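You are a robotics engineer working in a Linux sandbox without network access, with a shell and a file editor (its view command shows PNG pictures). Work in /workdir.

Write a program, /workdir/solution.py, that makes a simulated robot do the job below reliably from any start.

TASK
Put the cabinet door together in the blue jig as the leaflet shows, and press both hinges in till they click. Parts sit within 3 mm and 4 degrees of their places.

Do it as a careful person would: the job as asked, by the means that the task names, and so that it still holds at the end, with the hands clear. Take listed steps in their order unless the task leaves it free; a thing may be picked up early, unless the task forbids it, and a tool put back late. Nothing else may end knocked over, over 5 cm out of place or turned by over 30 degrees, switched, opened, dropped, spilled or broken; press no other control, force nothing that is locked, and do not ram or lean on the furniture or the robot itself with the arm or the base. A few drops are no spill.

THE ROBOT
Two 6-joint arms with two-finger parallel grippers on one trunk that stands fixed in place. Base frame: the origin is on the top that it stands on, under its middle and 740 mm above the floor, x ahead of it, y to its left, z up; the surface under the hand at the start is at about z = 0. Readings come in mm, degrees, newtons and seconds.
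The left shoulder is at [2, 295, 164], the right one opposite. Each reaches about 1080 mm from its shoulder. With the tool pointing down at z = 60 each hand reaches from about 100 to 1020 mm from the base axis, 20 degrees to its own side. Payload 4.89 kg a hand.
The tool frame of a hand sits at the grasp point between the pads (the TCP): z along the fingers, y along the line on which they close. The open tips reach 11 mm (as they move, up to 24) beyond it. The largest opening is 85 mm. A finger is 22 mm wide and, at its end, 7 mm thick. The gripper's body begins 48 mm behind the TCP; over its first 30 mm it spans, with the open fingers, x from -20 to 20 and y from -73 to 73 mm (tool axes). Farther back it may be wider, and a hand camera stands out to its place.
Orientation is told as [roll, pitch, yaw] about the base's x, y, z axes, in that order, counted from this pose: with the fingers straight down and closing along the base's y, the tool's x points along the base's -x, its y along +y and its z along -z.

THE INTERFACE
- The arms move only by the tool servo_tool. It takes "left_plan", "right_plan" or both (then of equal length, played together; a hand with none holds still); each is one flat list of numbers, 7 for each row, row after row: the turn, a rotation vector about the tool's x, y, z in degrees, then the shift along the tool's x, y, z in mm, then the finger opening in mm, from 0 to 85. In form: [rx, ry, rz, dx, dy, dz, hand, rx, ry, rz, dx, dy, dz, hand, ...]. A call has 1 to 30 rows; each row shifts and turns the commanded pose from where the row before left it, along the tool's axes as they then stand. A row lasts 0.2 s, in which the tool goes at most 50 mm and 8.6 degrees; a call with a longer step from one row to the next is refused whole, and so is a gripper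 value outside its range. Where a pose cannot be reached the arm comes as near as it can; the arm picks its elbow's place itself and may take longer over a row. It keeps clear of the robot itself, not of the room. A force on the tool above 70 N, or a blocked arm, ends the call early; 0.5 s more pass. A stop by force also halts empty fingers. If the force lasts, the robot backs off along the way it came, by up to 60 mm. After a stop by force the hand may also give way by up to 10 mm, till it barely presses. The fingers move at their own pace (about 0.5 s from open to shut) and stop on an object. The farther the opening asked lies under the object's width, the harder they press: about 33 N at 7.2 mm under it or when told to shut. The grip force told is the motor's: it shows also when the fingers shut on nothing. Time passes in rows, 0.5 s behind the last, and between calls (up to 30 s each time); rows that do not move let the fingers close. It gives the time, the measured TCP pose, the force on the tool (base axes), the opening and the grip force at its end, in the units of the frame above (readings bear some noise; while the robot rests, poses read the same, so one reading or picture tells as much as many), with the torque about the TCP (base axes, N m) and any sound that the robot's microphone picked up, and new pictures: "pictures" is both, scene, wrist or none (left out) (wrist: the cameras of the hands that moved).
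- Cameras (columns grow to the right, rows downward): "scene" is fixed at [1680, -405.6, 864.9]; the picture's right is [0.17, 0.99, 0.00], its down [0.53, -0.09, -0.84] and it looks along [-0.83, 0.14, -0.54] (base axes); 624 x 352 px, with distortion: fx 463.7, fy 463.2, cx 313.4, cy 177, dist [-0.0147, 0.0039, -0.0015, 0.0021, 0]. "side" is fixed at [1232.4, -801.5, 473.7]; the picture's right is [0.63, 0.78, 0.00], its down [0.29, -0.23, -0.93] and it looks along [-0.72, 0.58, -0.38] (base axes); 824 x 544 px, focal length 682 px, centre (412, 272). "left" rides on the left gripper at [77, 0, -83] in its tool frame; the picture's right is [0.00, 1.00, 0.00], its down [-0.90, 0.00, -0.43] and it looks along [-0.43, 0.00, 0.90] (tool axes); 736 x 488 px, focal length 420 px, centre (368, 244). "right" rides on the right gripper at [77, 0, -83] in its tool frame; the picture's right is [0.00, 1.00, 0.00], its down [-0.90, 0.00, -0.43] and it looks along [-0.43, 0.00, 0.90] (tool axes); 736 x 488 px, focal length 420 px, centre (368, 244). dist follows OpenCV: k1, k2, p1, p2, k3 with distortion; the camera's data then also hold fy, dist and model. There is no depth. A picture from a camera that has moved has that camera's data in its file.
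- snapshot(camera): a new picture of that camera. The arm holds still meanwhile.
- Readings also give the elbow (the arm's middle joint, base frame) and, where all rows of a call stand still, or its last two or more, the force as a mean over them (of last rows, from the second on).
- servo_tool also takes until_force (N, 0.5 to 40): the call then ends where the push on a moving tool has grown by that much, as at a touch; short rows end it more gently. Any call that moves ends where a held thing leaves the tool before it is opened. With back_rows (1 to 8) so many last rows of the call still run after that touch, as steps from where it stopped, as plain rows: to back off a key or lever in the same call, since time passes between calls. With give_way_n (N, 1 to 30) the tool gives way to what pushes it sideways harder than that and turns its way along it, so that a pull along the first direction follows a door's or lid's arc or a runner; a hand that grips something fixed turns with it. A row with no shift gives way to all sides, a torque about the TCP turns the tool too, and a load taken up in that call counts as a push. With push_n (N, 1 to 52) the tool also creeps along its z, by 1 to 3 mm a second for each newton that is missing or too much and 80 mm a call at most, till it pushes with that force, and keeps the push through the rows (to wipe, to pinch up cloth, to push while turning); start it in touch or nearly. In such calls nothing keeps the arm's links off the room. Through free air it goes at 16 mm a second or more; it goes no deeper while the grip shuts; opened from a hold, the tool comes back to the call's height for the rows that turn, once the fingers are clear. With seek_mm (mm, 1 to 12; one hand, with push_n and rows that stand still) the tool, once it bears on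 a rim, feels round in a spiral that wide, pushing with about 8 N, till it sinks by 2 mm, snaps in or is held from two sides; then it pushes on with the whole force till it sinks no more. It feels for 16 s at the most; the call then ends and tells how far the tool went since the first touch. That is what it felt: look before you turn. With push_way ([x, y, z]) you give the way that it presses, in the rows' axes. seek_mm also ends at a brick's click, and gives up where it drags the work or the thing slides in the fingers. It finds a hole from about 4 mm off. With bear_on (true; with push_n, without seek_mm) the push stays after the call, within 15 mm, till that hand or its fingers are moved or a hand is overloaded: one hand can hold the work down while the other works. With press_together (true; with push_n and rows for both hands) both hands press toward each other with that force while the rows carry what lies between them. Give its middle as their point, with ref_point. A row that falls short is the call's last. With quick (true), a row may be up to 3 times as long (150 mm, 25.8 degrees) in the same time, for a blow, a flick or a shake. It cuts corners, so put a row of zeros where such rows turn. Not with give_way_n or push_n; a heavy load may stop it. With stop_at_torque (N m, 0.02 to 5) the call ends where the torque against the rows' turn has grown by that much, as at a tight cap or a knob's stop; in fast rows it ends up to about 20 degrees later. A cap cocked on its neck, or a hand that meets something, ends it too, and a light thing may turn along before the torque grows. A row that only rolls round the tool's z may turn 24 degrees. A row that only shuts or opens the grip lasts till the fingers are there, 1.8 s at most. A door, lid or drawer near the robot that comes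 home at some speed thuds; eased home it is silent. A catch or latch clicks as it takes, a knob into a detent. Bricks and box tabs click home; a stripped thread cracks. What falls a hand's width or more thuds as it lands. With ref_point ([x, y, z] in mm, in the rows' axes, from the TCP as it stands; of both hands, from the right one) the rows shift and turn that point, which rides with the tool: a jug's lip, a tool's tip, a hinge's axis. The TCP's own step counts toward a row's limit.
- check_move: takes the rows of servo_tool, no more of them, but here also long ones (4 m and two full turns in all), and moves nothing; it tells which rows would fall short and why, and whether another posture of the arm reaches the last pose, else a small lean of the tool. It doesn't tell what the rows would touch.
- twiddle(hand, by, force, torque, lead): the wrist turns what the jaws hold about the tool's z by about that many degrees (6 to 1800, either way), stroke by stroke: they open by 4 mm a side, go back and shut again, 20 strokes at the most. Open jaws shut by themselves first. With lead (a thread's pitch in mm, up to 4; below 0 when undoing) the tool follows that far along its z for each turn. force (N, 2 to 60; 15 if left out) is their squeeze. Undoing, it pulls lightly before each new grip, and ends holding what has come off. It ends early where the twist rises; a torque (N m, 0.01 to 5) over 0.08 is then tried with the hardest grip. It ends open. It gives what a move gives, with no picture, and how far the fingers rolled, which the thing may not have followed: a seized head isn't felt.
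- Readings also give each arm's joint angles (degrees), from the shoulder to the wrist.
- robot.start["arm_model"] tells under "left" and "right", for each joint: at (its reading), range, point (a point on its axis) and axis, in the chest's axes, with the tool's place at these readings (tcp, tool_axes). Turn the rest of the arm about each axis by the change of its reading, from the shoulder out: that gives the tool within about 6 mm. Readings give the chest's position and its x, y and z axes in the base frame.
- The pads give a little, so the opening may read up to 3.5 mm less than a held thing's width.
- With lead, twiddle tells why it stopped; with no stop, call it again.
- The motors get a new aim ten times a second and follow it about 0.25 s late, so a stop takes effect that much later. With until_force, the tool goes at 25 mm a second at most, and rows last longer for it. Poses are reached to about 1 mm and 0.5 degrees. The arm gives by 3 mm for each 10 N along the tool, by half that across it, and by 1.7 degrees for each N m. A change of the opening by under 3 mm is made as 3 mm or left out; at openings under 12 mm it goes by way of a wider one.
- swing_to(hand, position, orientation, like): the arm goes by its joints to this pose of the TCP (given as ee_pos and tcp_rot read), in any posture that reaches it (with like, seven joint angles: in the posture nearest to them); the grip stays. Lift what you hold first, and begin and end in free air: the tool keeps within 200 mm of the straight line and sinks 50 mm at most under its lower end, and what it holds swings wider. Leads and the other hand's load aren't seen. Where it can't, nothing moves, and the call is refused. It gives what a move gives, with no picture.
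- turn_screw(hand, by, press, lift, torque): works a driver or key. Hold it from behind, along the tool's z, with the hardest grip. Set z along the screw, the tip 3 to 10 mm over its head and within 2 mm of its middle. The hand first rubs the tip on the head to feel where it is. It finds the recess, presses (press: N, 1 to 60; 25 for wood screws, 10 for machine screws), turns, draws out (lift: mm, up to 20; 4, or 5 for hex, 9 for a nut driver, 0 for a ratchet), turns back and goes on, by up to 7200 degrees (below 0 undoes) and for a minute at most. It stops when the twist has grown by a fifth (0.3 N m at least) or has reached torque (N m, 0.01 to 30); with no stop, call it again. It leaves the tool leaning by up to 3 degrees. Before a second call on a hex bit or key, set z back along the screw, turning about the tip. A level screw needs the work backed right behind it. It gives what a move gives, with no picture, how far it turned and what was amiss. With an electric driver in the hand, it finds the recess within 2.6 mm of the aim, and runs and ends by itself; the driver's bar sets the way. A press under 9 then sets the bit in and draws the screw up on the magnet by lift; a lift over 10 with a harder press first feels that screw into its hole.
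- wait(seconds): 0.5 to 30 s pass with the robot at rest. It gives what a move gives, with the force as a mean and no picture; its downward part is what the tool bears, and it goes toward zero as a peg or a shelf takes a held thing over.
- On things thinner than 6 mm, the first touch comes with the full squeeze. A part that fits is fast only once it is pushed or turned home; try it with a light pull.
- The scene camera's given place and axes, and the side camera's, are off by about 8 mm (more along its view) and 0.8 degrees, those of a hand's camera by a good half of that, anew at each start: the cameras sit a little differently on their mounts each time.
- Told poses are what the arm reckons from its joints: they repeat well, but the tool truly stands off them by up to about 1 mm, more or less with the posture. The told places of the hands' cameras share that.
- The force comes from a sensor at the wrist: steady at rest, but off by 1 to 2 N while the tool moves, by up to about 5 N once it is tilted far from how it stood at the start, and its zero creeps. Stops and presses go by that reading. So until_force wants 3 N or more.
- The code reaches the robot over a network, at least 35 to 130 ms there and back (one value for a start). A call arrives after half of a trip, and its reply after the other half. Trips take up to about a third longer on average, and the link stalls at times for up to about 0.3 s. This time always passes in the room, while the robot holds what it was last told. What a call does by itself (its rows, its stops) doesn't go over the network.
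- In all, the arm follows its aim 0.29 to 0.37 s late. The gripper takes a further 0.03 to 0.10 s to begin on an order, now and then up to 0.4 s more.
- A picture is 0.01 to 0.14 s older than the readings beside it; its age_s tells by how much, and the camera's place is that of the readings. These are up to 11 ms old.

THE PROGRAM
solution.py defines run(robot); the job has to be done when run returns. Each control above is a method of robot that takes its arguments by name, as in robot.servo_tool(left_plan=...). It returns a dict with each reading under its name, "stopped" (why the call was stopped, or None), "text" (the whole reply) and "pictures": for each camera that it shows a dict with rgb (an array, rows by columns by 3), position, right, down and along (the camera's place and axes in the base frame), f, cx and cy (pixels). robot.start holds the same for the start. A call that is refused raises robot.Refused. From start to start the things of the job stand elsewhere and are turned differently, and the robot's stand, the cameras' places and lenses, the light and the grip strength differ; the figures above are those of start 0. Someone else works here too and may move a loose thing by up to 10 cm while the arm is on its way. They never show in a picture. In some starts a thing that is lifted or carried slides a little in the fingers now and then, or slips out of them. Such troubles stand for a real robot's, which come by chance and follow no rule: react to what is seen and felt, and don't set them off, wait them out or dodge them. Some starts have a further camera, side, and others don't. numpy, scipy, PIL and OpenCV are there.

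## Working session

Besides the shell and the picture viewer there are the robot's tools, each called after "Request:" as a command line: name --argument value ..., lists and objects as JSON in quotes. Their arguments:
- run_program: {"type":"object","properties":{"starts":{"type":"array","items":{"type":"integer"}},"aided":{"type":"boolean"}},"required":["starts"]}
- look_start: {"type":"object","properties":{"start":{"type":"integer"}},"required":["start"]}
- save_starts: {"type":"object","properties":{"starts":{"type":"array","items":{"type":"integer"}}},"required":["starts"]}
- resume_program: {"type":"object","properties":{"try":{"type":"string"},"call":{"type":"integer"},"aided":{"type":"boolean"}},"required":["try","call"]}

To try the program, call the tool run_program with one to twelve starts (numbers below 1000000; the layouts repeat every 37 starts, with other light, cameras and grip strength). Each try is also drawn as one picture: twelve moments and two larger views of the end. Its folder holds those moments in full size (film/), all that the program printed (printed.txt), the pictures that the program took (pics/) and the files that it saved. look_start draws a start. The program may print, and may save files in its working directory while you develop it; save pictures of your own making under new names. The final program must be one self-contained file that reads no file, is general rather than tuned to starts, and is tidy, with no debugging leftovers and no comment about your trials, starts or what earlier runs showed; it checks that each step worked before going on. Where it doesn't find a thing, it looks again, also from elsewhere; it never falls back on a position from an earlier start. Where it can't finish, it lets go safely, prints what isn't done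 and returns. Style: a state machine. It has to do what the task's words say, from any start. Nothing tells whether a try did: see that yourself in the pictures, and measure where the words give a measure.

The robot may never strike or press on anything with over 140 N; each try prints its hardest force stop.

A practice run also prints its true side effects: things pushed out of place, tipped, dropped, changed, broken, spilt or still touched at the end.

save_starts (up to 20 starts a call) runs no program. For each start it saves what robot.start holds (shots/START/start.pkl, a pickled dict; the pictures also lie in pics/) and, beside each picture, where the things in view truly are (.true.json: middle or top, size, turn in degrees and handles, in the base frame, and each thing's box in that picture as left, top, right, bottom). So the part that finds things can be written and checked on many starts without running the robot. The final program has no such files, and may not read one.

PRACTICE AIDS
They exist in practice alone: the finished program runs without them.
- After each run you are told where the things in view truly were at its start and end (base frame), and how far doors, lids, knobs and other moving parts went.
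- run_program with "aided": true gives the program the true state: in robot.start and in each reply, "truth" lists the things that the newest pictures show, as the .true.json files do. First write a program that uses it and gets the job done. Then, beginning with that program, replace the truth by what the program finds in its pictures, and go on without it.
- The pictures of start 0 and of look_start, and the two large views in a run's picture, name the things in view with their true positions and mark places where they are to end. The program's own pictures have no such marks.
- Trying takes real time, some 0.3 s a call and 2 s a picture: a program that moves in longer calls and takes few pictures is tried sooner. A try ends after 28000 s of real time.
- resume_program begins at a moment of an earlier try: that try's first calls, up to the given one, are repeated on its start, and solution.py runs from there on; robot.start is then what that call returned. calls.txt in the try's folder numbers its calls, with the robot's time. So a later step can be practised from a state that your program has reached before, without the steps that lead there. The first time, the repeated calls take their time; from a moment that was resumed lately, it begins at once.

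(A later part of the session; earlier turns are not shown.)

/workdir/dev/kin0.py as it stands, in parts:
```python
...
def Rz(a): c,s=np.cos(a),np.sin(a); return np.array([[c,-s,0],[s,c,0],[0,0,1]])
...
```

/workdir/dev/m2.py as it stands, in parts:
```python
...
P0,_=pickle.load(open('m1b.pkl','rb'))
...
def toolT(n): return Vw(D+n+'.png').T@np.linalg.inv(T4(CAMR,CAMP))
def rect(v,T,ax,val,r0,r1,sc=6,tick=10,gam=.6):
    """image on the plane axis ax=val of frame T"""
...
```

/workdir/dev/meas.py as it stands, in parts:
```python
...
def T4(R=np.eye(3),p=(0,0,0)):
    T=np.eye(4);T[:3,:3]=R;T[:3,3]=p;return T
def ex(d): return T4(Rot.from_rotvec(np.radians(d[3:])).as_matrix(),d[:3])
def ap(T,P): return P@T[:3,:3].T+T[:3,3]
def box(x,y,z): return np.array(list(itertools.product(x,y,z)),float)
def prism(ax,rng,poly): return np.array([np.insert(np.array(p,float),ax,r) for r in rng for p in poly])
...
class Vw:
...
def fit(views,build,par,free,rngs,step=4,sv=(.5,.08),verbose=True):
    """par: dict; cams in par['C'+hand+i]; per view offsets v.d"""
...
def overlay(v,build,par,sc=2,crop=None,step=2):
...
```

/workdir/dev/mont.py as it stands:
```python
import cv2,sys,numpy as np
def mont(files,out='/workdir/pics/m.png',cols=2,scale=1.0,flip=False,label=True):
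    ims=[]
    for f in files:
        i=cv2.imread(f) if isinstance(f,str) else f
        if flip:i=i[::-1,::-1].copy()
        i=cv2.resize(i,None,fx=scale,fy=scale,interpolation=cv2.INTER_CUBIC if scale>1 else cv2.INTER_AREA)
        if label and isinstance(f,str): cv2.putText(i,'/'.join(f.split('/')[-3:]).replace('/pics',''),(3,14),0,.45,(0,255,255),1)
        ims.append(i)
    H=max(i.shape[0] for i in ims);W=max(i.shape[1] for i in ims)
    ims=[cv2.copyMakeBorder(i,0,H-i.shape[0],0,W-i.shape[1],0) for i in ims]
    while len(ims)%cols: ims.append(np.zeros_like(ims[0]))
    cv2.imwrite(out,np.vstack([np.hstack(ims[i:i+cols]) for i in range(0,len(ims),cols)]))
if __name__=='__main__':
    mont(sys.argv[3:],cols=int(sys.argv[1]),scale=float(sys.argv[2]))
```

View /workdir/pics/m.png

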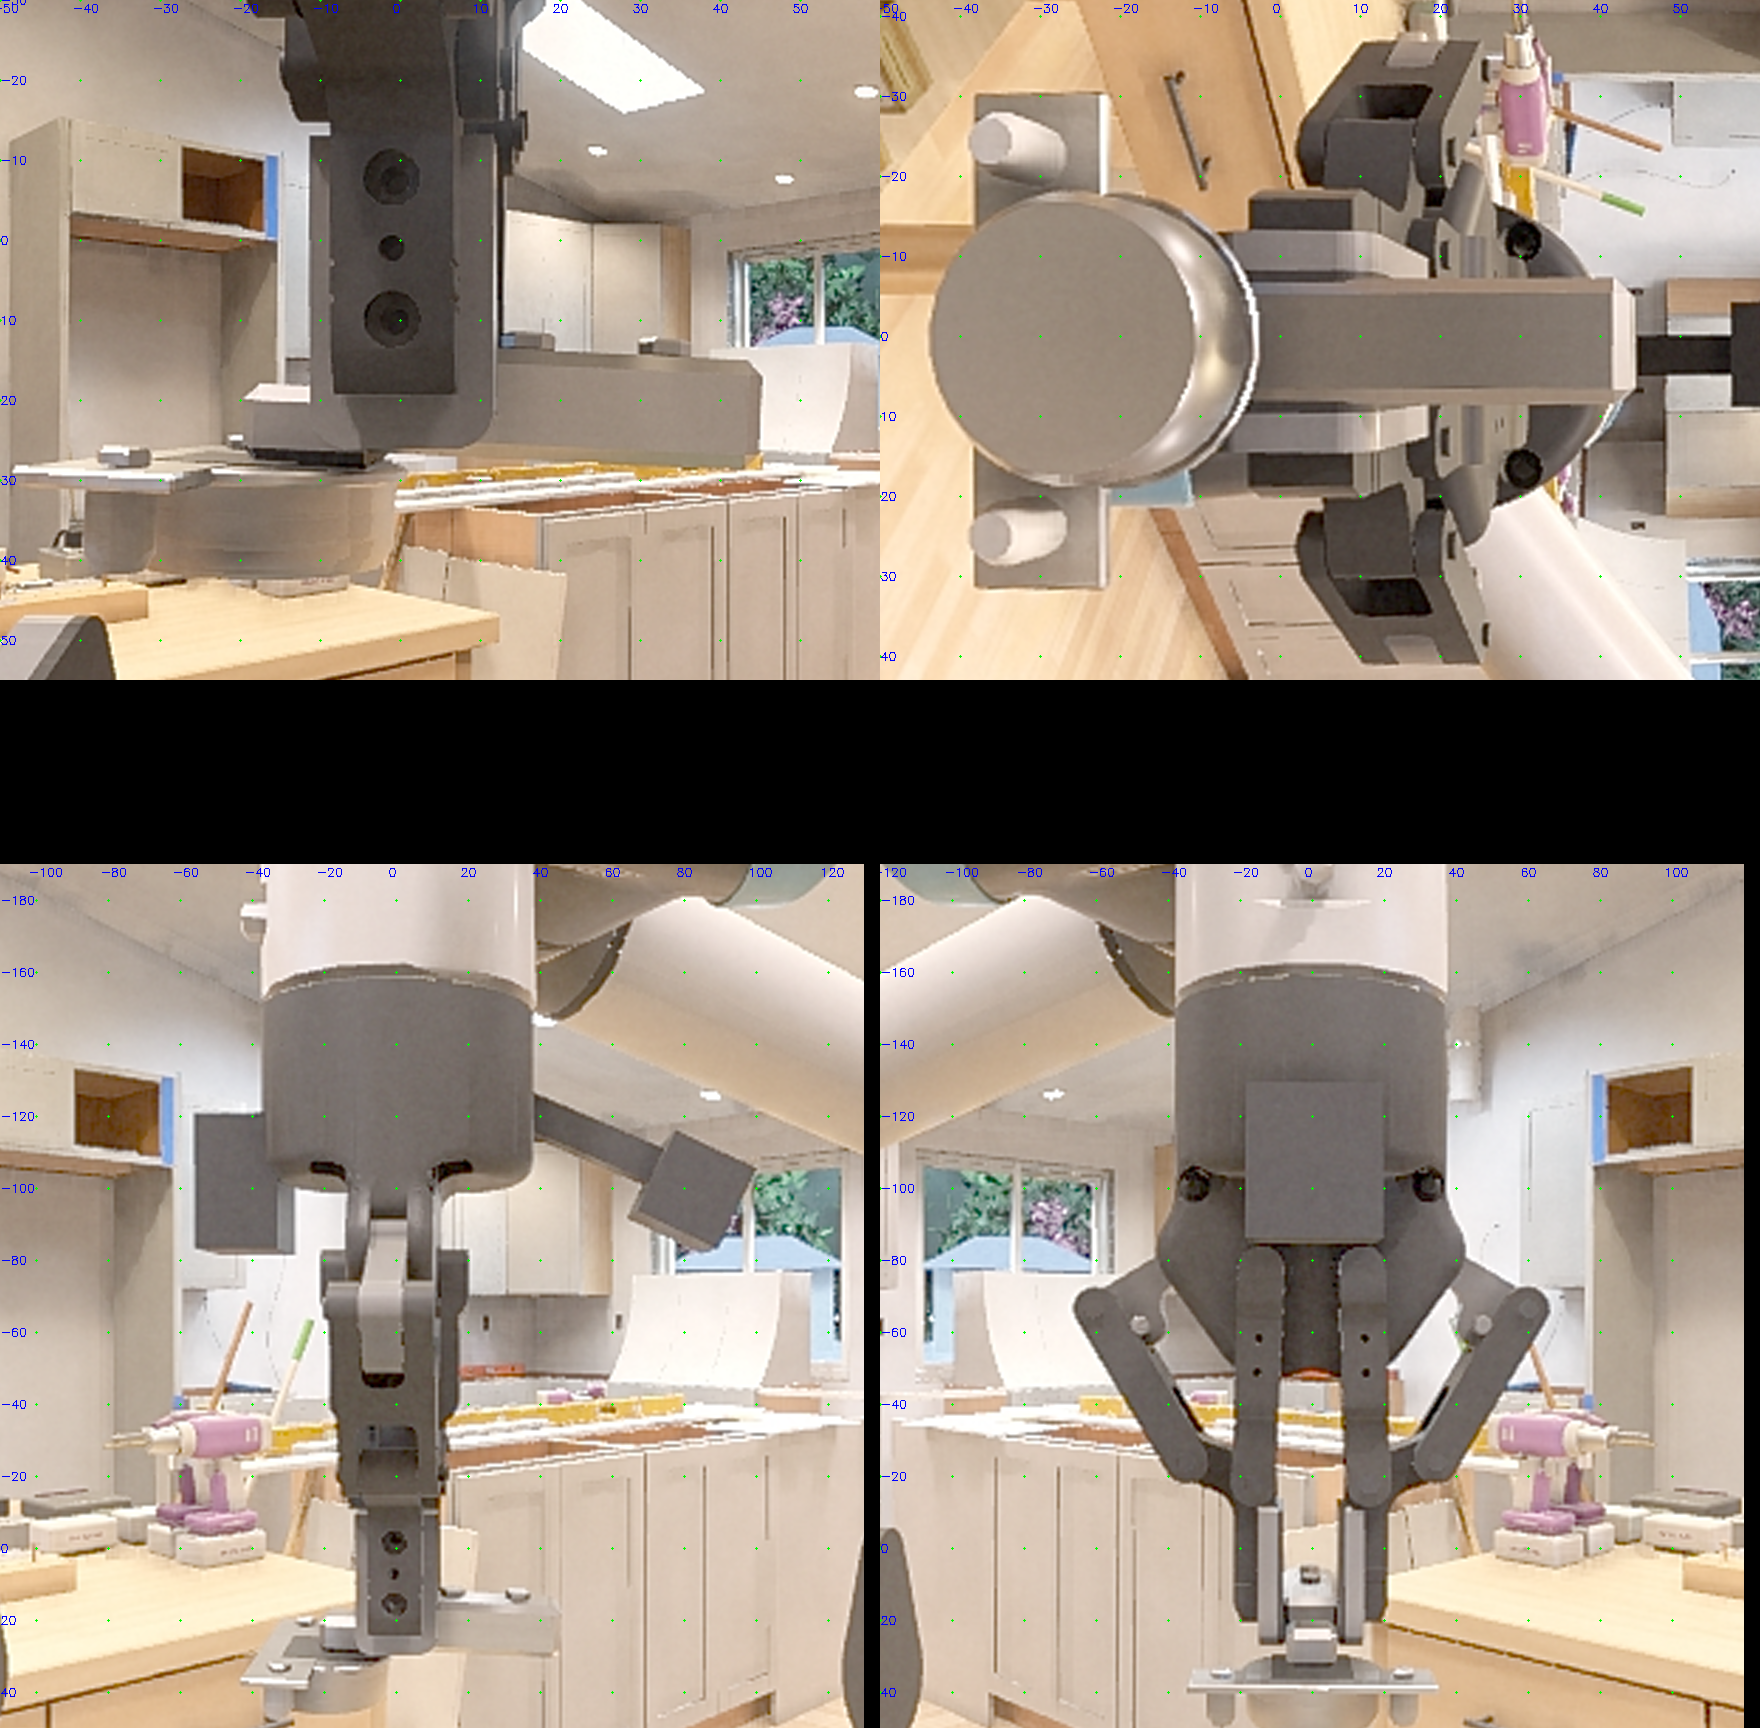

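```bash
cd /workdir/dev; cat > m3.py <<'E'
from meas import *
from mont import mont
from m2 import toolT,rect,camT,P0
import m1
def cyl(x,y,r,z,n=28): return prism(2,z,[(x+r*np.cos(a),y+r*np.sin(a)) for a in np.arange(n)*2*np.pi/n])
def hinge(p):
    S=[cyl(0,0,p['cr'],(-p['cd'],0)),cyl(0,0,p['rr'],(0,p['ft']-.01)),box((p['f0'],p['f1']),(-31,31),(0,p['ft']))]
    for s in(1,-1):S+=[cyl(p['dx'],s*p['dy'],3.9,(-p['dd'],0))]
    S+=[box((p['l0'],p['a0']+1),(-p['lw'],p['lw']),(p['ft'],p['lz']))]
    w,t=p['aw'],p['at']
    S+=[np.vstack([box((p['a0'],p['a1']),(-w,w),(p['az0'],p['azc'])),box((p['a0']+p['ac'],p['a1']-p['ac']),(-t,t),(p['az'],))])]
    return S
def pose(p,n): return ex(np.array([p.get(f'{n}{i}',0) for i in range(6)]))
B=T4(Rz(np.radians(P0['yaw'])),(P0['x'],P0['y'],P0['z']))
def build(p):
    S=[]
    for n,u in(('A',235),('B',325)):
        T=B@T4(Rz(np.pi/2),(u,-110,26))@pose(p,n);S+=[ap(T,s) for s in hinge(p)]
    S+=[ap(B,box((195,365),(p['hv0'],p['hv1']),(12,p['hz']))),ap(B,box((195,365),(p['e0'],p['e1']),(12,p['ez'])))]
    return S
if __name__=='__main__':
  par={k:v for k,v in P0.items() if k[0]=='C'};par.update(cr=17.4,cd=11.5,rr=18,ft=1.2,f0=-17.5,f1=-1.5,dx=-9.5,dy=22.5,dd=11,l0=0,lw=5.5,lz=11,aw=8,at=6.5,a0=12,a1=64,az0=3,azc=14,az=16,ac=1.5,hv0=-138,hv1=-83,hz=26,e0=-53,e1=-45,ez=28.5)
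  views=[Vw(f'../runs/004_start22/pics/{n:03d}_left.png') for n in(27,29,32,34,36,39,41,43)]
  fr=[f'{n}{i}' for n in 'AB' for i in range(3)]
  fit(views,build,par,fr,[6,6,4],step=1.5)
  fit(views,build,par,fr+'A4 B4 rr f0 f1 l0 lw lz aw at a0 a1 az0 azc az ac hv0 hv1 hz e0 e1 ez'.split(),[5,4,4,3,3,3,2,2],step=1.5,sv=(.3,.05))
  ims=[overlay(views[1],build,par,3,(150,90,450,360),1),overlay(views[5],build,par,3,(300,130,600,400),1),overlay(views[3],build,par,3,(180,170,480,440),1)]
  # held hinge
  for n,t in(('060_right','058_left'),('044_right','041_left')):
      v=Vw('../runs/005_start22/pics/'+n+'.png');v.mask[:]=1;T0=toolT(t)@T4(np.diag([1,-1,-1.]),(-18,0,29.5))
      b2=lambda p:[ap(T0@pose(p,'H'),s) for s in hinge(p)]
      q=dict(par);fit([v],b2,q,[f'H{i}' for i in range(6)],[8,6,4,4],step=1.5)
      fit([v],b2,q,[f'H{i}' for i in range(6)]+'cr cd dx dy dd az0'.split(),[4,3,3,2],step=1.5)
      ims.append(overlay(v,b2,q,3,(220,150,520,420),1))
  v=Vw('../runs/004_start22/pics/043_left.png')
  ims.append(rect(v,B,1,-133.6,(40,160),(0,80),7.5)[::-1].copy())
  mont(ims,cols=3,scale=.7)
E
python3 m3.py
```

```text
med 0.814 A0=0.35 A1=0.12 A2=1.05 B0=0.39 B1=-0.14 B2=0.50
med 0.31 A0=0.31 A1=0.24 A2=0.41 B0=0.35 B1=-0.26 B2=0.19 A4=0.03 B4=0.34 rr=18.49 f0=-17.92 f1=-1.27 l0=-0.18 lw=4.68 lz=11.32 aw=7.67 at=6.22 a0=12.84 a1=63.47 az0=4.53 azc=13.97 az=17.54 ac=0.99 hv0=-140.04 hv1=-84.78 hz=25.80 e0=-52.57 e1=-44.50 ez=27.90
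med 1.088 H0=-0.73(±0.6) H1=1.50(±1.0) H2=0.02(±0.5) H3=0.36 H4=0.48 H5=-0.94(±1.3)
med 0.623 H0=-0.74(±0.6) H1=2.21(±1.2) H2=0.10(±0.5) H3=0.39 H4=0.65 H5=-1.63(±1.4) cr=16.61(±2.9) cd=11.53(±0.6) dx=-10.10(±2.1) dy=22.84(±4.2) dd=11.23(±0.8) az0=3.90
med 1.044 H0=-2.05(±0.6) H1=-0.47(±0.5) H2=1.97(±0.7) H3=1.20(±0.6) H4=-5.39(±0.8) H5=1.17
med 0.617 H0=-3.10(±0.6) H1=-0.38(±0.6) H2=2.67(±0.9) H3=1.32(±0.8) H4=-2.17(±1.3) H5=1.37 cr=18.23 cd=8.22(±0.8) dx=-9.67 dy=23.03 dd=8.44(±0.9) az0=8.22(±2.3)
```

View /workdir/pics/m.png

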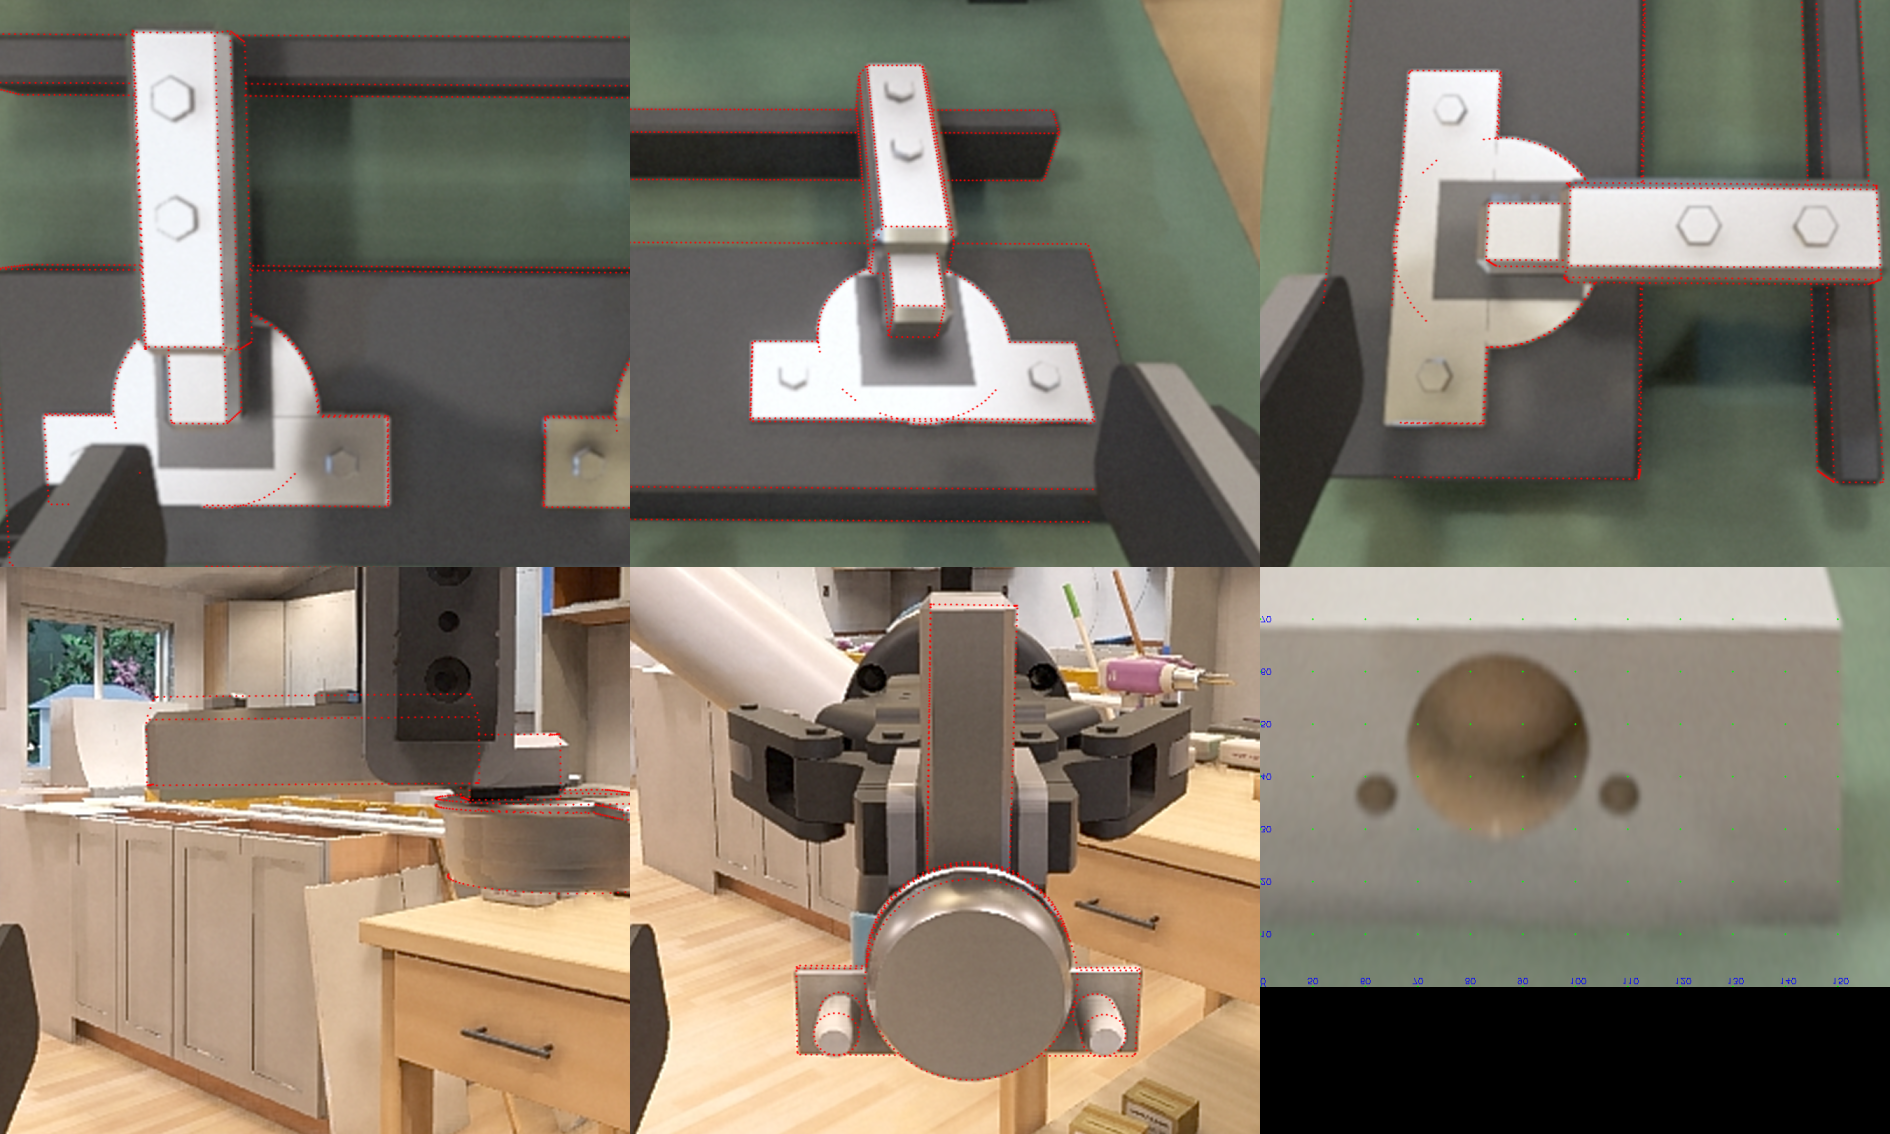

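```bash
cd /workdir/dev; cat > m4.py <<'E'
from meas import *
from mont import mont
from m2 import toolT,rect,camT,P0
from m3 import B,pose
def rail(p):
    L=p['L']/2;g=p['g']/2;x=-28.5+p['gd']
    S=[box((x,28.5),(-9.5,9.5),(-L,L))]+[box((-28.5,x),(s*g,s*9.5),(-L,L)) for s in(1,-1)]
    t=p['t']/2
    S+=[np.vstack([box((p['t0'],p['t1']),(-t,t),(-p['tc'],p['tc'])),box((p['t0']+p['cx'],p['t1']-p['cx']),(-t+p['cy'],t-p['cy']),(-62,62))])]
    return S
par={k:v for k,v in P0.items() if k[0]=='C'};par.update(L=106,g=7,gd=10,t=6.2,t0=-18,t1=28,tc=59,cx=1,cy=1.5)
a=np.radians(-132);T0=T4(np.array([[np.cos(a),np.sin(a),0],[0,0,1],[np.sin(a),-np.cos(a),0]]).T,(715,-395,21.5))
views=[Vw(f'../runs/004_start22/pics/{n:03d}_right.png') for n in(3,6,9,11,14,18)]+[Vw('../runs/005_start22/pics/076_right.png')]
views[-1].mask[:]=1
b=lambda p:[ap(T0@pose(p,'R'),s) for s in rail(p)]
fr=[f'R{i}' for i in range(6)]
fit(views,b,par,fr,[8,6,4,4],step=1.5,sv=(1,.1))
fit(views,b,par,fr+'L g gd t t0 t1 tc cx cy'.split(),[4,4,3,3,2],step=1.5,sv=(1,.1))
ims=[overlay(views[3],b,par,3,(240,130,540,330),1),overlay(views[-1],b,par,3,(240,180,540,380),1)]
v=Vw('../runs/004_start22/pics/036_left.png');ims.append(rect(v,B,0,150,(-140,-40),(5,75),8.5)[::-1].copy())
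ims.append(cv2.resize(Vw('../runs/005_start22/pics/083_right.png').im[180:380,240:540],None,fx=3,fy=3,interpolation=cv2.INTER_CUBIC))
mont(ims,cols=2,scale=.8)
E
python3 m4.py
```

```text
med 0.418 R0=-0.24 R1=1.29(±0.5) R2=-0.51 R3=0.38 R4=0.34 R5=0.19
med 0.259 R0=-0.33 R1=1.31(±0.6) R2=-0.31 R3=0.05 R4=0.35 R5=0.28 L=105.98 g=5.21(±1.1) gd=10.35(±4.5) t=11.24(±0.7) t0=-18.55(±0.5) t1=27.75(±0.5) tc=59.25 cx=2.05(±0.8) cy=3.78
```

View /workdir/pics/m.png

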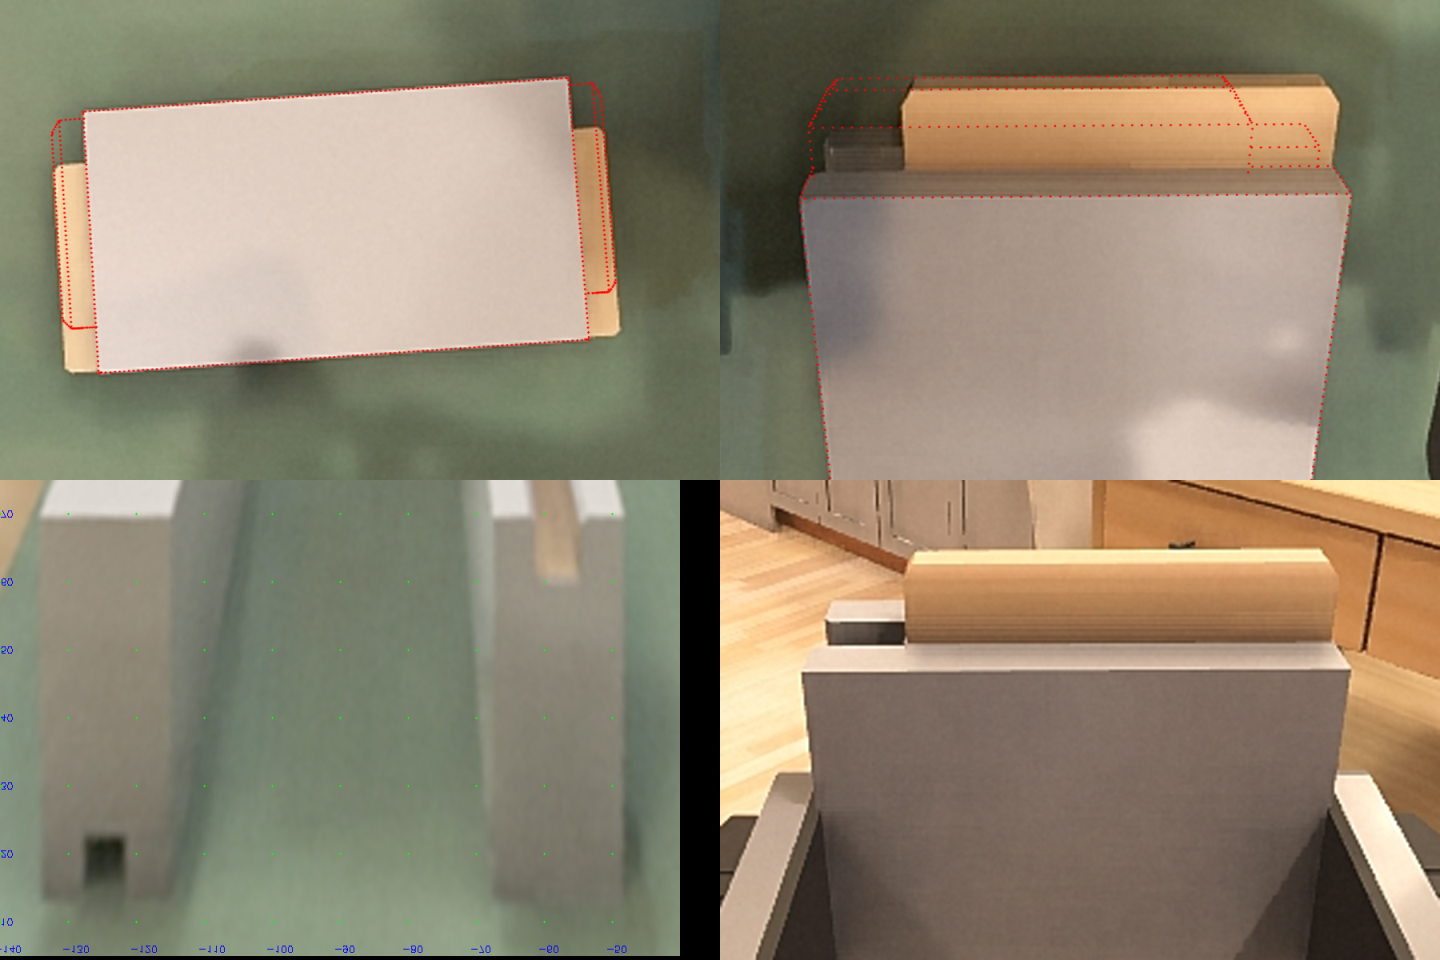

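```bash
cd /workdir; mkdir -p src; cat > src/p1_geom.py <<'E'
"""Assembles the cabinet door in the blue jig and presses both hinges in.

Lengths are in mm, angles in degrees, forces in N; a pose is a 4x4 matrix.
The kit's frame lies under the middle of the green board: x along the jig,
y toward the jig's back, z up.  One hand works while the other one watches.
"""
import itertools

import cv2
import numpy as np
from scipy.spatial import ConvexHull
from scipy.spatial.transform import Rotation

RNG = np.random.default_rng(1)
X, Y, Z = np.eye(3)


# ---------------------------------------------------------------- geometry

def unit(v):
    v = np.asarray(v, float)
    return v / np.maximum(np.linalg.norm(v, axis=-1, keepdims=True), 1e-12)


def pose(R=np.eye(3), p=(0, 0, 0)):
    """A pose, or a stack of them, from rotations and places."""
    R, p = np.asarray(R, float), np.asarray(p, float)
    T = np.zeros(np.broadcast_shapes(R.shape[:-2], p.shape[:-1]) + (4, 4))
    T[..., :3, :3], T[..., :3, 3], T[..., 3, 3] = R, p, 1
    return T


def shift(*p):
    return pose(p=p[0] if len(p) == 1 else p)


def turn(axis, angle):
    vector = np.multiply.outer(np.asarray(angle, float), unit(axis))
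    return pose(Rotation.from_rotvec(vector, degrees=True).as_matrix())


def axes(z, x, p=(0, 0, 0)):
    """The pose with this z axis whose x axis comes nearest to x."""
    z = unit(z)
    y = unit(np.cross(z, x))
    return pose(np.stack([np.cross(y, z), y, z], -1), p)


def inv(T):
    return np.linalg.inv(T)


def moved(T, points):
    return points @ np.swapaxes(T[..., :3, :3], -1, -2) + T[..., None, :3, 3]


def from_step(step):
    """The pose of a step: a shift and a rotation vector."""
    step = np.asarray(step, float)
    return pose(Rotation.from_rotvec(step[..., 3:], degrees=True).as_matrix(), step[..., :3])


def to_step(T):
    return np.concatenate([T[..., :3, 3], Rotation.from_matrix(T[..., :3, :3]).as_rotvec(degrees=True)], -1)


def gap(A, B):
    """The distance and the angle between two poses."""
    step = to_step(inv(A) @ B)
    return np.linalg.norm(step[..., :3], axis=-1), np.linalg.norm(step[..., 3:], axis=-1)


def between(A, B, shares):
    return A @ from_step(np.multiply.outer(shares, to_step(inv(A) @ B)))


def box(x, y, z):
    return np.array(list(itertools.product(x, y, z)), float)


def prism(axis, span, outline):
    return np.array([np.insert(np.array(p, float), axis, s) for s in span for p in outline])


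def ring(x, y, radius, count=24):
    a = (np.arange(count) + 0.5) * 2 * np.pi / count
    return np.c_[x + radius * np.cos(a), y + radius * np.sin(a)]


def spaced(a, b, step):
    """Points along the line from a to b."""
    n = max(1, int(round(np.linalg.norm(np.subtract(b, a)) / step)))
    return a + np.outer((np.arange(n) + 0.5) / n, np.subtract(b, a))


class Solids:
    """A union of convex solids, each given by the planes of its faces."""

    def __init__(self, faces):
        self.faces = list(faces)
        self.planes = np.vstack(self.faces)
        self.first = np.cumsum([0] + [len(f) for f in self.faces[:-1]])

    @classmethod
    def around(cls, clouds):
        return cls(np.unique(ConvexHull(c).equations.round(5), axis=0) for c in clouds)

    def at(self, T):
        back = inv(T)
        return Solids(f @ back for f in self.faces)

    def __add__(self, other):
        return Solids(self.faces + other.faces)

    def distance(self, points):
        """How far the points lie outside (at least), or inside if negative."""
        flat = points.reshape(-1, 3).astype(np.float32).T
        least = np.full(flat.shape[1], np.inf, np.float32)
        for f in self.faces:
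            f = f.astype(np.float32)
            np.minimum(least, (f[:, :3] @ flat + f[:, 3:]).max(0), out=least)
        return least.reshape(points.shape[:-1])

    def hit(self, origin, rays, grown=0.0):
        """Per ray: the share of its length at which it enters a solid, and which solid."""
        rays = rays.astype(np.float32).T
        nearest = np.full(rays.shape[1], np.inf, np.float32)
        which = np.full(rays.shape[1], -1)
        for i, f in enumerate(self.faces):
            slope = f[:, :3].astype(np.float32) @ rays
            slope[slope == 0] = 1e-9
            t = (grown - f[:, :3] @ origin - f[:, 3]).astype(np.float32)[:, None] / slope
            enter = np.where(slope < 0, t, 0).max(0)
            met = (enter < np.where(slope > 0, t, np.inf).min(0)) & (enter < nearest)
            nearest[met], which[met] = enter[met], i
        return nearest, which


class Shape:
    """A thing's solids, with points on its edges and on its faces.

    marks are outlines that show on a face: (corner points, the face's normal).
    """

    def __init__(self, clouds, step, marks=()):
        self.solids = Solids.around(clouds)
        self.corners = np.vstack(clouds)
        rows = []
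        for cloud in clouds:
            hull = ConvexHull(cloud)
            normals = hull.equations[:, :3]
            for i, k in itertools.product(range(len(normals)), range(3)):
                j = hull.neighbors[i, k]
                if j > i and normals[i] @ normals[j] < 0.95:
                    a, b = cloud[np.delete(hull.simplices[i], k)]
                    rows += [(p, unit(b - a), normals[i], normals[j]) for p in spaced(a, b, step)]
        rows = np.array(rows)
        a = np.arange(24)[:, None] * np.pi / 12 + 0.1
        across = np.cross(rows[:, 1], rows[:, 2])
        around = rows[:, None, 0] + 0.1 * (rows[:, None, 2] * np.cos(a) + across[:, None] * np.sin(a))
        filled = (self.solids.distance(around) < 0).mean(1)
        rows = list(rows[(abs(filled - 0.5) > 0.02) & (filled < 0.9)])
        for outline, normal in marks:
            for a, b in zip(outline, np.roll(outline, 1, 0)):
                rows += [(p, unit(b - a), normal, normal) for p in spaced(a, b, step)]
        rows = np.array(rows, float)
        self.edges, self.tangents, self.sides = rows[:, 0], rows[:, 1], rows[:, 2:]
        self.skin, self.normals = self._cover(clouds)

    def _cover(self, clouds, count=600):
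        hulls = [ConvexHull(c) for c in clouds]
        triangles = np.vstack([h.points[h.simplices] for h in hulls])
        normals = np.vstack([h.equations[:, :3] for h in hulls])
        area = np.linalg.norm(np.cross(*(triangles[:, 1:] - triangles[:, :1]).swapaxes(0, 1)), axis=1)
        pick = RNG.choice(len(area), count, p=area / area.sum())
        points = np.einsum('nk,nkj->nj', RNG.dirichlet([1, 1, 1], count), triangles[pick])
        outer = self.solids.distance(points + 0.3 * normals[pick]) > 0
        return points[outer], normals[pick][outer]
E
cat > src/p2_shapes.py <<'E'


# ---------------------------------------------------------------- the kit

SIDES = (-1, 1)
DOOR_Y = 40.0            # the door's middle plane in the jig
SLOT_Z = 24.0            # the floor of the jig's slot
BORE_X, BORE_Z = 85.0, 6.0


def kit_shape():
    """The board with what is fixed on it: jig, rail rack, panel clips, hinge holder."""
    y = DOOR_Y
    clouds = [box((-410, 410), (-160, 160), (0, 12)),
              np.vstack([box((-175, 175), (8, 133), (12, 22.5)), box((-173.5, 173.5), (9.5, 131.5), (SLOT_Z,))]),
              box((195, 365), (-140, -84.5), (12, 26)),
              box((195, 365), (-52.5, -44.5), (12, 28))]
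    for s in SIDES:
        clouds += [
            prism(0, (-168.5, 168.5), [(y + s * 9.9, SLOT_Z), (y + s * 22, SLOT_Z), (y + s * 22, 52.3),
                                       (y + s * 12.9, 52.3), (y + s * 9.9, 46)]),
            prism(1, (y - 22, y + 9.9), [(s * 150.5, SLOT_Z), (s * 168.5, SLOT_Z), (s * 168.5, 124.2),
                                         (s * 154.5, 124.2), (s * 150.5, 116)]),
            prism(0, (s * 141, s * 168.5), [(y + 9.9, SLOT_Z), (110, SLOT_Z), (64, 226.4),
                                            (y + 13.9, 226.4), (y + 9.9, 218)]),
            box((-365, -195), (-90 + s * 4.5, -90 + s * 25), (12, 26.3))]
        clouds += [box((x - 9, x + 9), (y + s * 3.5, y + s * 17.5), (12, 34)) for x in (225, 365)]
    return Shape(clouds, 7)


def stile_shape(groove, bored):
    """x runs along it, y through it; the groove lies toward z times groove."""
    clouds = [box((-150, 150), (-9.5, 9.5), (-28.5 * groove, 19 * groove))]
    clouds += [box((-150, 150), (s * 3.4, s * 9.5), (19 * groove, 28.5 * groove)) for s in SIDES]
    marks = []
    for s in SIDES if bored else ():
        holes = [ring(s * BORE_X, BORE_Z, 17.5)] + [ring(s * BORE_X + d, BORE_Z - 9.5, 4, 8) for d in (-22.5, 22.5)]
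        marks += [(prism(1, (-9.5,), hole), -Y) for hole in holes]
    return Shape(clouds, 4, marks)


def rail_shape():
    """z runs along it, y through it; the groove lies toward -x."""
    clouds = [box((-19, 28.5), (-9.5, 9.5), (-53, 53))]
    for s in SIDES:
        clouds += [box((-28.5, -19), (s * 3.4, s * 9.5), (-53, 53)),
                   box((-19, 28.4), (-3, 3), (s * 53, s * 61.6))]
    return Shape(clouds, 2.5)


def hinge_shape():
    """The origin is the cup's middle under the flange; x runs along the arm, z out of the door."""
    clouds = [prism(2, (-11.5, 0), ring(0, 0, 17, 20)),
              prism(2, (0, 1.2), ring(0, 0, 18.3, 24)),
              box((-17.8, -1.4), (-31, 31), (0, 1.2)),
              box((-0.3, 13), (-5, 5), (1.2, 11.3)),
              np.vstack([box((12.6, 63.6), (-7.9, 7.9), (2.5, 14.5)), box((13.8, 62.6), (-6.2, 6.2), (17,))])]
    clouds += [prism(2, (-11, 0), ring(-9.5, s * 22.5, 3.7, 8)) for s in SIDES]
    patch = prism(2, (1.2,), [(-10, -10), (-10, 10), (14, 10), (14, -10)])
    return Shape(clouds, 2, [(patch, Z)])


KIT = kit_shape()
SHAPES = {'plain stile': stile_shape(1, False), 'bored stile': stile_shape(-1, True), 'rail': rail_shape(),
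          'panel': Shape([box((-101.5, 101.5), (-2.8, 2.8), (-61.5, 61.5))], 4), 'hinge': hinge_shape()}
TABLE = Solids([np.array([[0, 0, 1.0, 0], [0, -1, 0, -215]])])
LEAFLET_SPACE = Solids.around([prism(0, (-620, 10), [(160, 0), (290, 270), (640, 270), (640, 0)])])
E
cat > src/p3_robot.py <<'E'


# ---------------------------------------------------------------- the robot's build

HANDS = ('left', 'right')
DOWN = np.diag([-1.0, 1, -1, 1])
MIRROR = np.diag([1.0, -1, 1, 1])
CAMERA = axes((-0.4288, 0, 0.9034), Y, (77, 0, -83))
UPPER_ARM, FOREARM, SIDESTEP, WRIST, TOOL = 425.0, 392.0, 134.0, 100.0, 242.0
# Joint ranges, narrowed to one posture that stays off the singular ones.
JOINT_LOW = np.array([-120, -60, 9, -62, 14, -172.0])
JOINT_HIGH = np.array([120, 105, 156, 250, 166, 172.0])
TRUNK = np.array([(0, 0, z, 75.0) for z in range(0, 900, 60)])


def other(hand):
    return HANDS[hand == 'left']


def tip_reach(opening):
    """How far the finger tips stand beyond the TCP."""
    return np.sqrt(57.15 ** 2 - (opening / 2 - 5.2) ** 2) - 32.7


def gripper_clouds(opening):
    y, z = opening / 2, tip_reach(opening)
    clouds = [prism(0, (-19, 19), [(-20, -48), (20, -48), (44, -82), (38, -102), (-38, -102), (-44, -82)])]
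    for s in SIDES:
        clouds += [box((-11, 11), (s * y, s * (y + 7.3)), (z - 37.5, z)),
                   box((-8, 8), (s * (y + 7), s * (y + 13.5)), (z - 38, z - 6)),
                   prism(0, (-19, 19), [(s * (y + 1), z - 38), (s * (y + 14), z - 38), (s * (y + 32), z - 45),
                                        (s * (65 + opening / 10), -72), (s * 40, -88), (s * 7, -80)])]
    return clouds


def gripper_balls(opening):
    """Balls (place, radius) that fill the gripper and its camera, in the tool's frame."""
    y, z = opening / 2, tip_reach(opening)
    balls = [(0, 0, -h, 42) for h in (120, 150, 180)] + [(84, 0, -99, 24), (55, 0, -114, 13), (-41, 0, -101, 28)]
    for s in SIDES:
        balls += [(x, s * (y + 3.6), z - h, 3.7) for x in (-7.5, 0, 7.5) for h in (3.3, 9, 16, 24, 33)]
        balls += [(x, s * (y + 9.5), z - h, 4.3) for x in (-4, 4) for h in (10, 17, 24, 31)]
        inner = np.linspace((y + 7.5, z - 44), (13, -72), 4)
        outer = np.linspace((y + 23, z - 51), (57 + opening / 10, -70), 4)
        balls += [(x, s * a, b, 8.5) for x in (-11, 11) for a, b in np.vstack([inner, outer])]
        balls += [(0, s * 8, -66, 19), (0, s * 30, -84, 21)]
    return np.array(balls, float)


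class Linkage:
    """The kinematics of one arm; the left one is the right one's mirror image."""

    def __init__(self, hand, start):
        self.flip = MIRROR if hand == 'left' else np.eye(4)
        foot = np.add(start['chest position'], start['arm_model'][hand]['point'][0])
        self.base = self.flip[:3, :3] @ foot

    def _frames(self, q):
        q = np.atleast_2d(q)
        turret = shift(self.base) @ turn(Z, q[:, 0])
        upper = turret @ turn(Y, q[:, 1])
        fore = upper @ shift(0, 0, UPPER_ARM) @ turn(Y, q[:, 2])
        wrist = fore @ shift(0, SIDESTEP, FOREARM) @ turn(Y, -q[:, 3])
        tool = wrist @ shift(WRIST, 0, 0) @ turn(X, 90 - q[:, 4]) @ turn(Z, -q[:, 5]) @ DOWN @ shift(0, 0, TOOL)
        return turret, upper, fore, wrist, tool

    def tool(self, q):
        return self.flip @ self._frames(q)[-1] @ self.flip

    def balls(self, q):
        """Balls that fill the links: foot 4, upper arm 10, forearm 12, wrist 8."""
        links = ([(0, 0, -110, 70), (0, 0, -50, 66), (0, 0, 15, 66), (0, 70, 0, 64)],
                 [(0, 138, h, 50) for h in range(70, 360, 56)]
                 + [(0, 150, 0, 70), (0, 150, UPPER_ARM, 70), (0, 80, UPPER_ARM, 62), (0, 20, UPPER_ARM, 62)],
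                 [(0, 7, h, 44) for h in range(55, 360, 38)] + [(0, y, FOREARM, 46) for y in (-22, 15, 55, 95)],
                 [(x, 0, 0, 46) for x in (-25, 10, 45, 75)],
                 [(0, 0, -h, 45) for h in (210, 240, 260, 275)])
        rows = []
        for T, link in zip(self._frames(q), map(np.array, links)):
            places = moved(self.flip @ T, link[:, :3])
            rows.append(np.concatenate([places, np.broadcast_to(link[:, 3:], places.shape[:2] + (1,))], -1))
        return np.concatenate(rows, 1)

    def joints(self, T):
        """Joint angles for tool poses; a row of NaN where there are none."""
        T = (self.flip @ T @ self.flip).reshape(-1, 4, 4)
        w = T[:, :3, 3] - TOOL * T[:, :3, 2] - self.base
        with np.errstate(invalid='ignore'):
            reach = np.hypot(w[:, 0], w[:, 1])
            q0 = np.arctan2(w[:, 1], w[:, 0]) - np.arcsin(SIDESTEP / reach)
            M = turn(Z, -np.degrees(np.nan_to_num(q0))) @ T @ DOWN
            pitch = np.arctan2(M[:, 0, 2], M[:, 2, 2])
            x = np.sqrt(reach ** 2 - SIDESTEP ** 2) - WRIST * np.cos(pitch)
            z = w[:, 2] + WRIST * np.sin(pitch)
            q2 = np.arccos((x * x + z * z - UPPER_ARM ** 2 - FOREARM ** 2) / (2 * UPPER_ARM * FOREARM))
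            q1 = np.arctan2(x, z) - np.arctan2(FOREARM * np.sin(q2), UPPER_ARM + FOREARM * np.cos(q2))
            q = np.degrees(np.c_[q0, q1, q2, q1 + q2 - pitch, np.arccos(np.clip(-M[:, 1, 2], -1, 1)),
                                 -np.arctan2(M[:, 1, 0], M[:, 1, 1])])
        q[:, 3] = (q[:, 3] + 90) % 360 - 90
        q[~((q >= JOINT_LOW) & (q <= JOINT_HIGH)).all(1)] = np.nan
        return q


def ball_gap(a, b):
    """The least gap between two sets of balls, for each row of the first."""
    apart = np.linalg.norm(a[..., :, None, :3] - b[..., None, :, :3], axis=-1)
    return (apart - a[..., :, None, 3] - b[..., None, :, 3]).min((-1, -2))


class Space:
    """The room that one arm has among the things and beside the other arm."""

    LINK_MARGIN = 6.0

    def __init__(self, linkage, solids, neighbour, opening, load=None, kit=None):
        self.linkage, self.solids, self.kit = linkage, solids, kit
        self.neighbour = np.vstack([neighbour, TRUNK])
        self.hand = gripper_balls(opening)
        self.load = np.zeros((0, 4)) if load is None else np.c_[load, np.zeros(len(load))]

    def clearance(self, q):
        """The least gap to anything for each row of joint angles; -99 for a row of NaN."""
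        q = np.atleast_2d(q)
        gaps = np.full(len(q), -99.0)
        valid = ~np.isnan(q).any(1)
        if not valid.any():
            return gaps
        links, T = self.linkage.balls(q[valid]), self.linkage.tool(q[valid])
        ridden = np.vstack([self.hand, self.load])
        hand = np.concatenate([moved(T, ridden[:, :3]), np.tile(ridden[:, 3:], (len(T), 1, 1))], -1)
        free = np.concatenate([links[:, 4:] + [0, 0, 0, self.LINK_MARGIN], hand], 1)
        things = (self.solids.distance(free[..., :3]) - free[..., 3]).min(1)
        coarse = np.concatenate([links[:, 4:], hand[:, :6], hand[:, 6::4]], 1)
        robot = np.minimum(ball_gap(coarse, self.neighbour), ball_gap(coarse[:, 18:], links[:, :14]))
        robot = np.minimum(robot, ball_gap(coarse[:, 30:], links[:, 14:23]))
        gaps[valid] = np.minimum(things, np.where(robot > 22, np.inf, robot - 22))
        if len(self.load) and self.kit is not None:
            middle = moved(inv(self.kit) @ T, self.load[:, :3].mean(0)[None])[:, 0]
            gaps[np.flatnonzero(valid)[middle[:, 1] < -215]] = -99
        return gaps

    def line(self, A, B):
        """Joint angles along the tool's straight way from A to B, or None."""
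        distance, angle = gap(A, B)
        q = self.linkage.joints(between(A, B, np.linspace(0, 1, 2 + int(max(distance / 6, angle / 2)))))
        return None if np.isnan(q).any() or abs(np.diff(q, axis=0)).max() > 20 else q

    @staticmethod
    def sweep(a, b):
        return np.linspace(a, b, 2 + int(np.max(abs(b - a) / [0.7, 0.7, 0.8, 2, 2, 4])))

    def is_free(self, path, margin):
        return (path is not None and self.clearance(path[::8]).min() >= margin
                and self.clearance(path).min() >= margin)

    def crossings(self, A, B):
        """Ways from A to B: straight, straight with the wrist unwinding, and by the joints."""
        yield self.line(A, B)
        a, b = self.linkage.joints(np.stack([A, B]))
        if not np.isnan(a + b).any():
            sweep = self.sweep(a, b)
            T = self.linkage.tool(sweep)
            T[:, :3, 3] = np.linspace(A[:3, 3], B[:3, 3], len(T))
            q = self.linkage.joints(T)
            if not np.isnan(q).any() and abs(np.diff(q, axis=0)).max() < 20:
                yield q
            yield sweep

    def route(self, A, B, margin=12.0):
        """A free way between two tool poses, as low as it can be, or None."""
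        ends = self.linkage.joints(np.stack([A, B]))
        if np.isnan(ends).any():
            return None
        tight = np.minimum(self.clearance(ends) - 1, margin)
        low, high = sorted([A[2, 3], B[2, 3]])
        for level in [0] + [z for z in np.arange(low + 30, 460, 35) if z > high - 200]:
            over_a, over_b = (shift(0, 0, max(level - T[2, 3], 0)) @ T for T in (A, B))
            up, down = self.line(A, over_a), self.line(over_b, B)
            if self.is_free(up, tight[0]) and self.is_free(down, tight[1]):
                need = min(margin, *(self.clearance(np.stack([up[-1], down[0]])) - 1)) if level == 0 else margin
                for across in self.crossings(over_a, over_b):
                    if self.is_free(across, need):
                        return np.vstack([up, across, down])
        return self.wander(*ends, tight.min())

    def wander(self, a, b, margin):
        """A free way by the joints over one or two random stops, or None."""
        middle = (a + b) / 2 - [0, 12, 5, 0, 0, 0]
        stops = np.clip(middle + RNG.normal(size=(150, 6)) * [22, 18, 22, 35, 25, 50], JOINT_LOW, JOINT_HIGH)
        stops = stops[self.clearance(stops) > margin + 10]
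        stops = stops[np.argsort((abs(stops - a) + abs(stops - b)).sum(1))][:40]
        from_a, to_b = [], []
        for q in stops:
            if self.is_free(self.sweep(a, q), margin):
                from_a.append(q)
            if self.is_free(self.sweep(q, b), margin):
                to_b.append(q)
        pairs = sorted(itertools.product(from_a, to_b), key=lambda pair: abs(pair[0] - pair[1]).sum())
        for p, q in pairs[:30]:
            if self.is_free(self.sweep(p, q), margin):
                return np.vstack([self.sweep(a, p), self.sweep(p, q), self.sweep(q, b)])
        return None
E
cat > dev/t1.py <<'E'
def run(robot):
    L=Linkage('right',robot.start)
    def mv(rows,**kw):
        r=robot.servo_tool(right_plan=[float(x) for w in rows for x in w],**kw)
        print(len(rows),rows[0],kw,'->',r['right_ee_pos'],r['right_tcp_rot'],r['right_ft_force'],r['stopped'],r['time_s']);return r
    mv([[0,0,0,0,0,0,85]])
    for d in([0,0,0,0,.3,0],[0,0,0,0,.3,0],[0,0,0,0,.3,0],[0,0,0,0,-.3,0],[0,0,0,0,-.3,0],[0,0,0,0,-.3,0],[0,0,0,0,0,0],[0,0,0,1,0,0],[0,0,0,-1,0,0],[0,0,0,0,0,1],[0,0,0,0,0,-1],[.3,0,0,0,0,0],[-.3,0,0,0,0,0],[0,0,.3,0,0,0],[0,0,-.3,0,0,0],[0,0,0,40,0,0],[0,0,0,0,0,0],[0,0,0,-40,0,0],[0,0,0,0,0,0]):
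        mv([d+[85]])
    r=mv([[0,0,0,20,0,0,0]]*8)
    r=mv([[0,0,0,0,0,(r['right_ee_pos'][2]-50)/8,0]]*8)
    r=mv([[0,0,0,0,0,2,0]]*20,until_force=4);print(r['text'][:300]);print(r.keys())
    mv([[0,0,0,0,0,0,0]]*3)
    mv([[0,0,0,0,0,1,0]]*3)
    mv([[0,0,0,0,0,0,0]]*3)
    mv([[0,0,0,0,0,-1,0]]*3)
    r=mv([[0,0,0,0,0,0,0]]*8,push_n=20);print(r['text'][:300])
    mv([[0,0,0,0,0,0,0]]*3)
    mv([[0,0,0,0,0,-5,0]]*4)
    r=mv([[0,0,0,0,0,5,0]]*8,until_force=6)
    r=mv([[0,0,0,0,0,-5,0]]*4)
E
cat src/p1_geom.py src/p2_shapes.py src/p3_robot.py dev/t1.py > solution.py; python3 -c "
import time;t=time.time()
from solution import *
print(time.time()-t,{k:len(v.edges) for k,v in SHAPES.items()},len(KIT.edges))
import pickle;s=pickle.load(open('shots/0/start.pkl','rb'))
for h in HANDS:
    L=Linkage(h,s);q=np.delete(s[h+'_joint angles'],2);T=L.tool(q);print(T[0].round(2),L.joints(T),q)
"
```

```text
0.6548302173614502 {'plain stile': 684, 'bored stile': 764, 'rail': 656, 'panel': 332, 'hinge': 745} 2524
[[ -1.    -0.    -0.   559.97]
 [ -0.     1.     0.    42.49]
 [  0.     0.    -1.   358.99]
 [  0.     0.     0.     1.  ]] [[24.7 16.6 69.  85.5 90.  24.9]] [24.7 16.6 69.  85.5 90.  24.9]
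[[  -1.     -0.      0.    529.59]
 [  -0.      1.     -0.   -467.82]
 [  -0.     -0.     -1.    359.35]
 [   0.      0.      0.      1.  ]] [[-22.3  -5.3  93.2  87.9  90.  -22.3]] [-22.3  -5.3  93.2  87.9  90.  -22.3]
```

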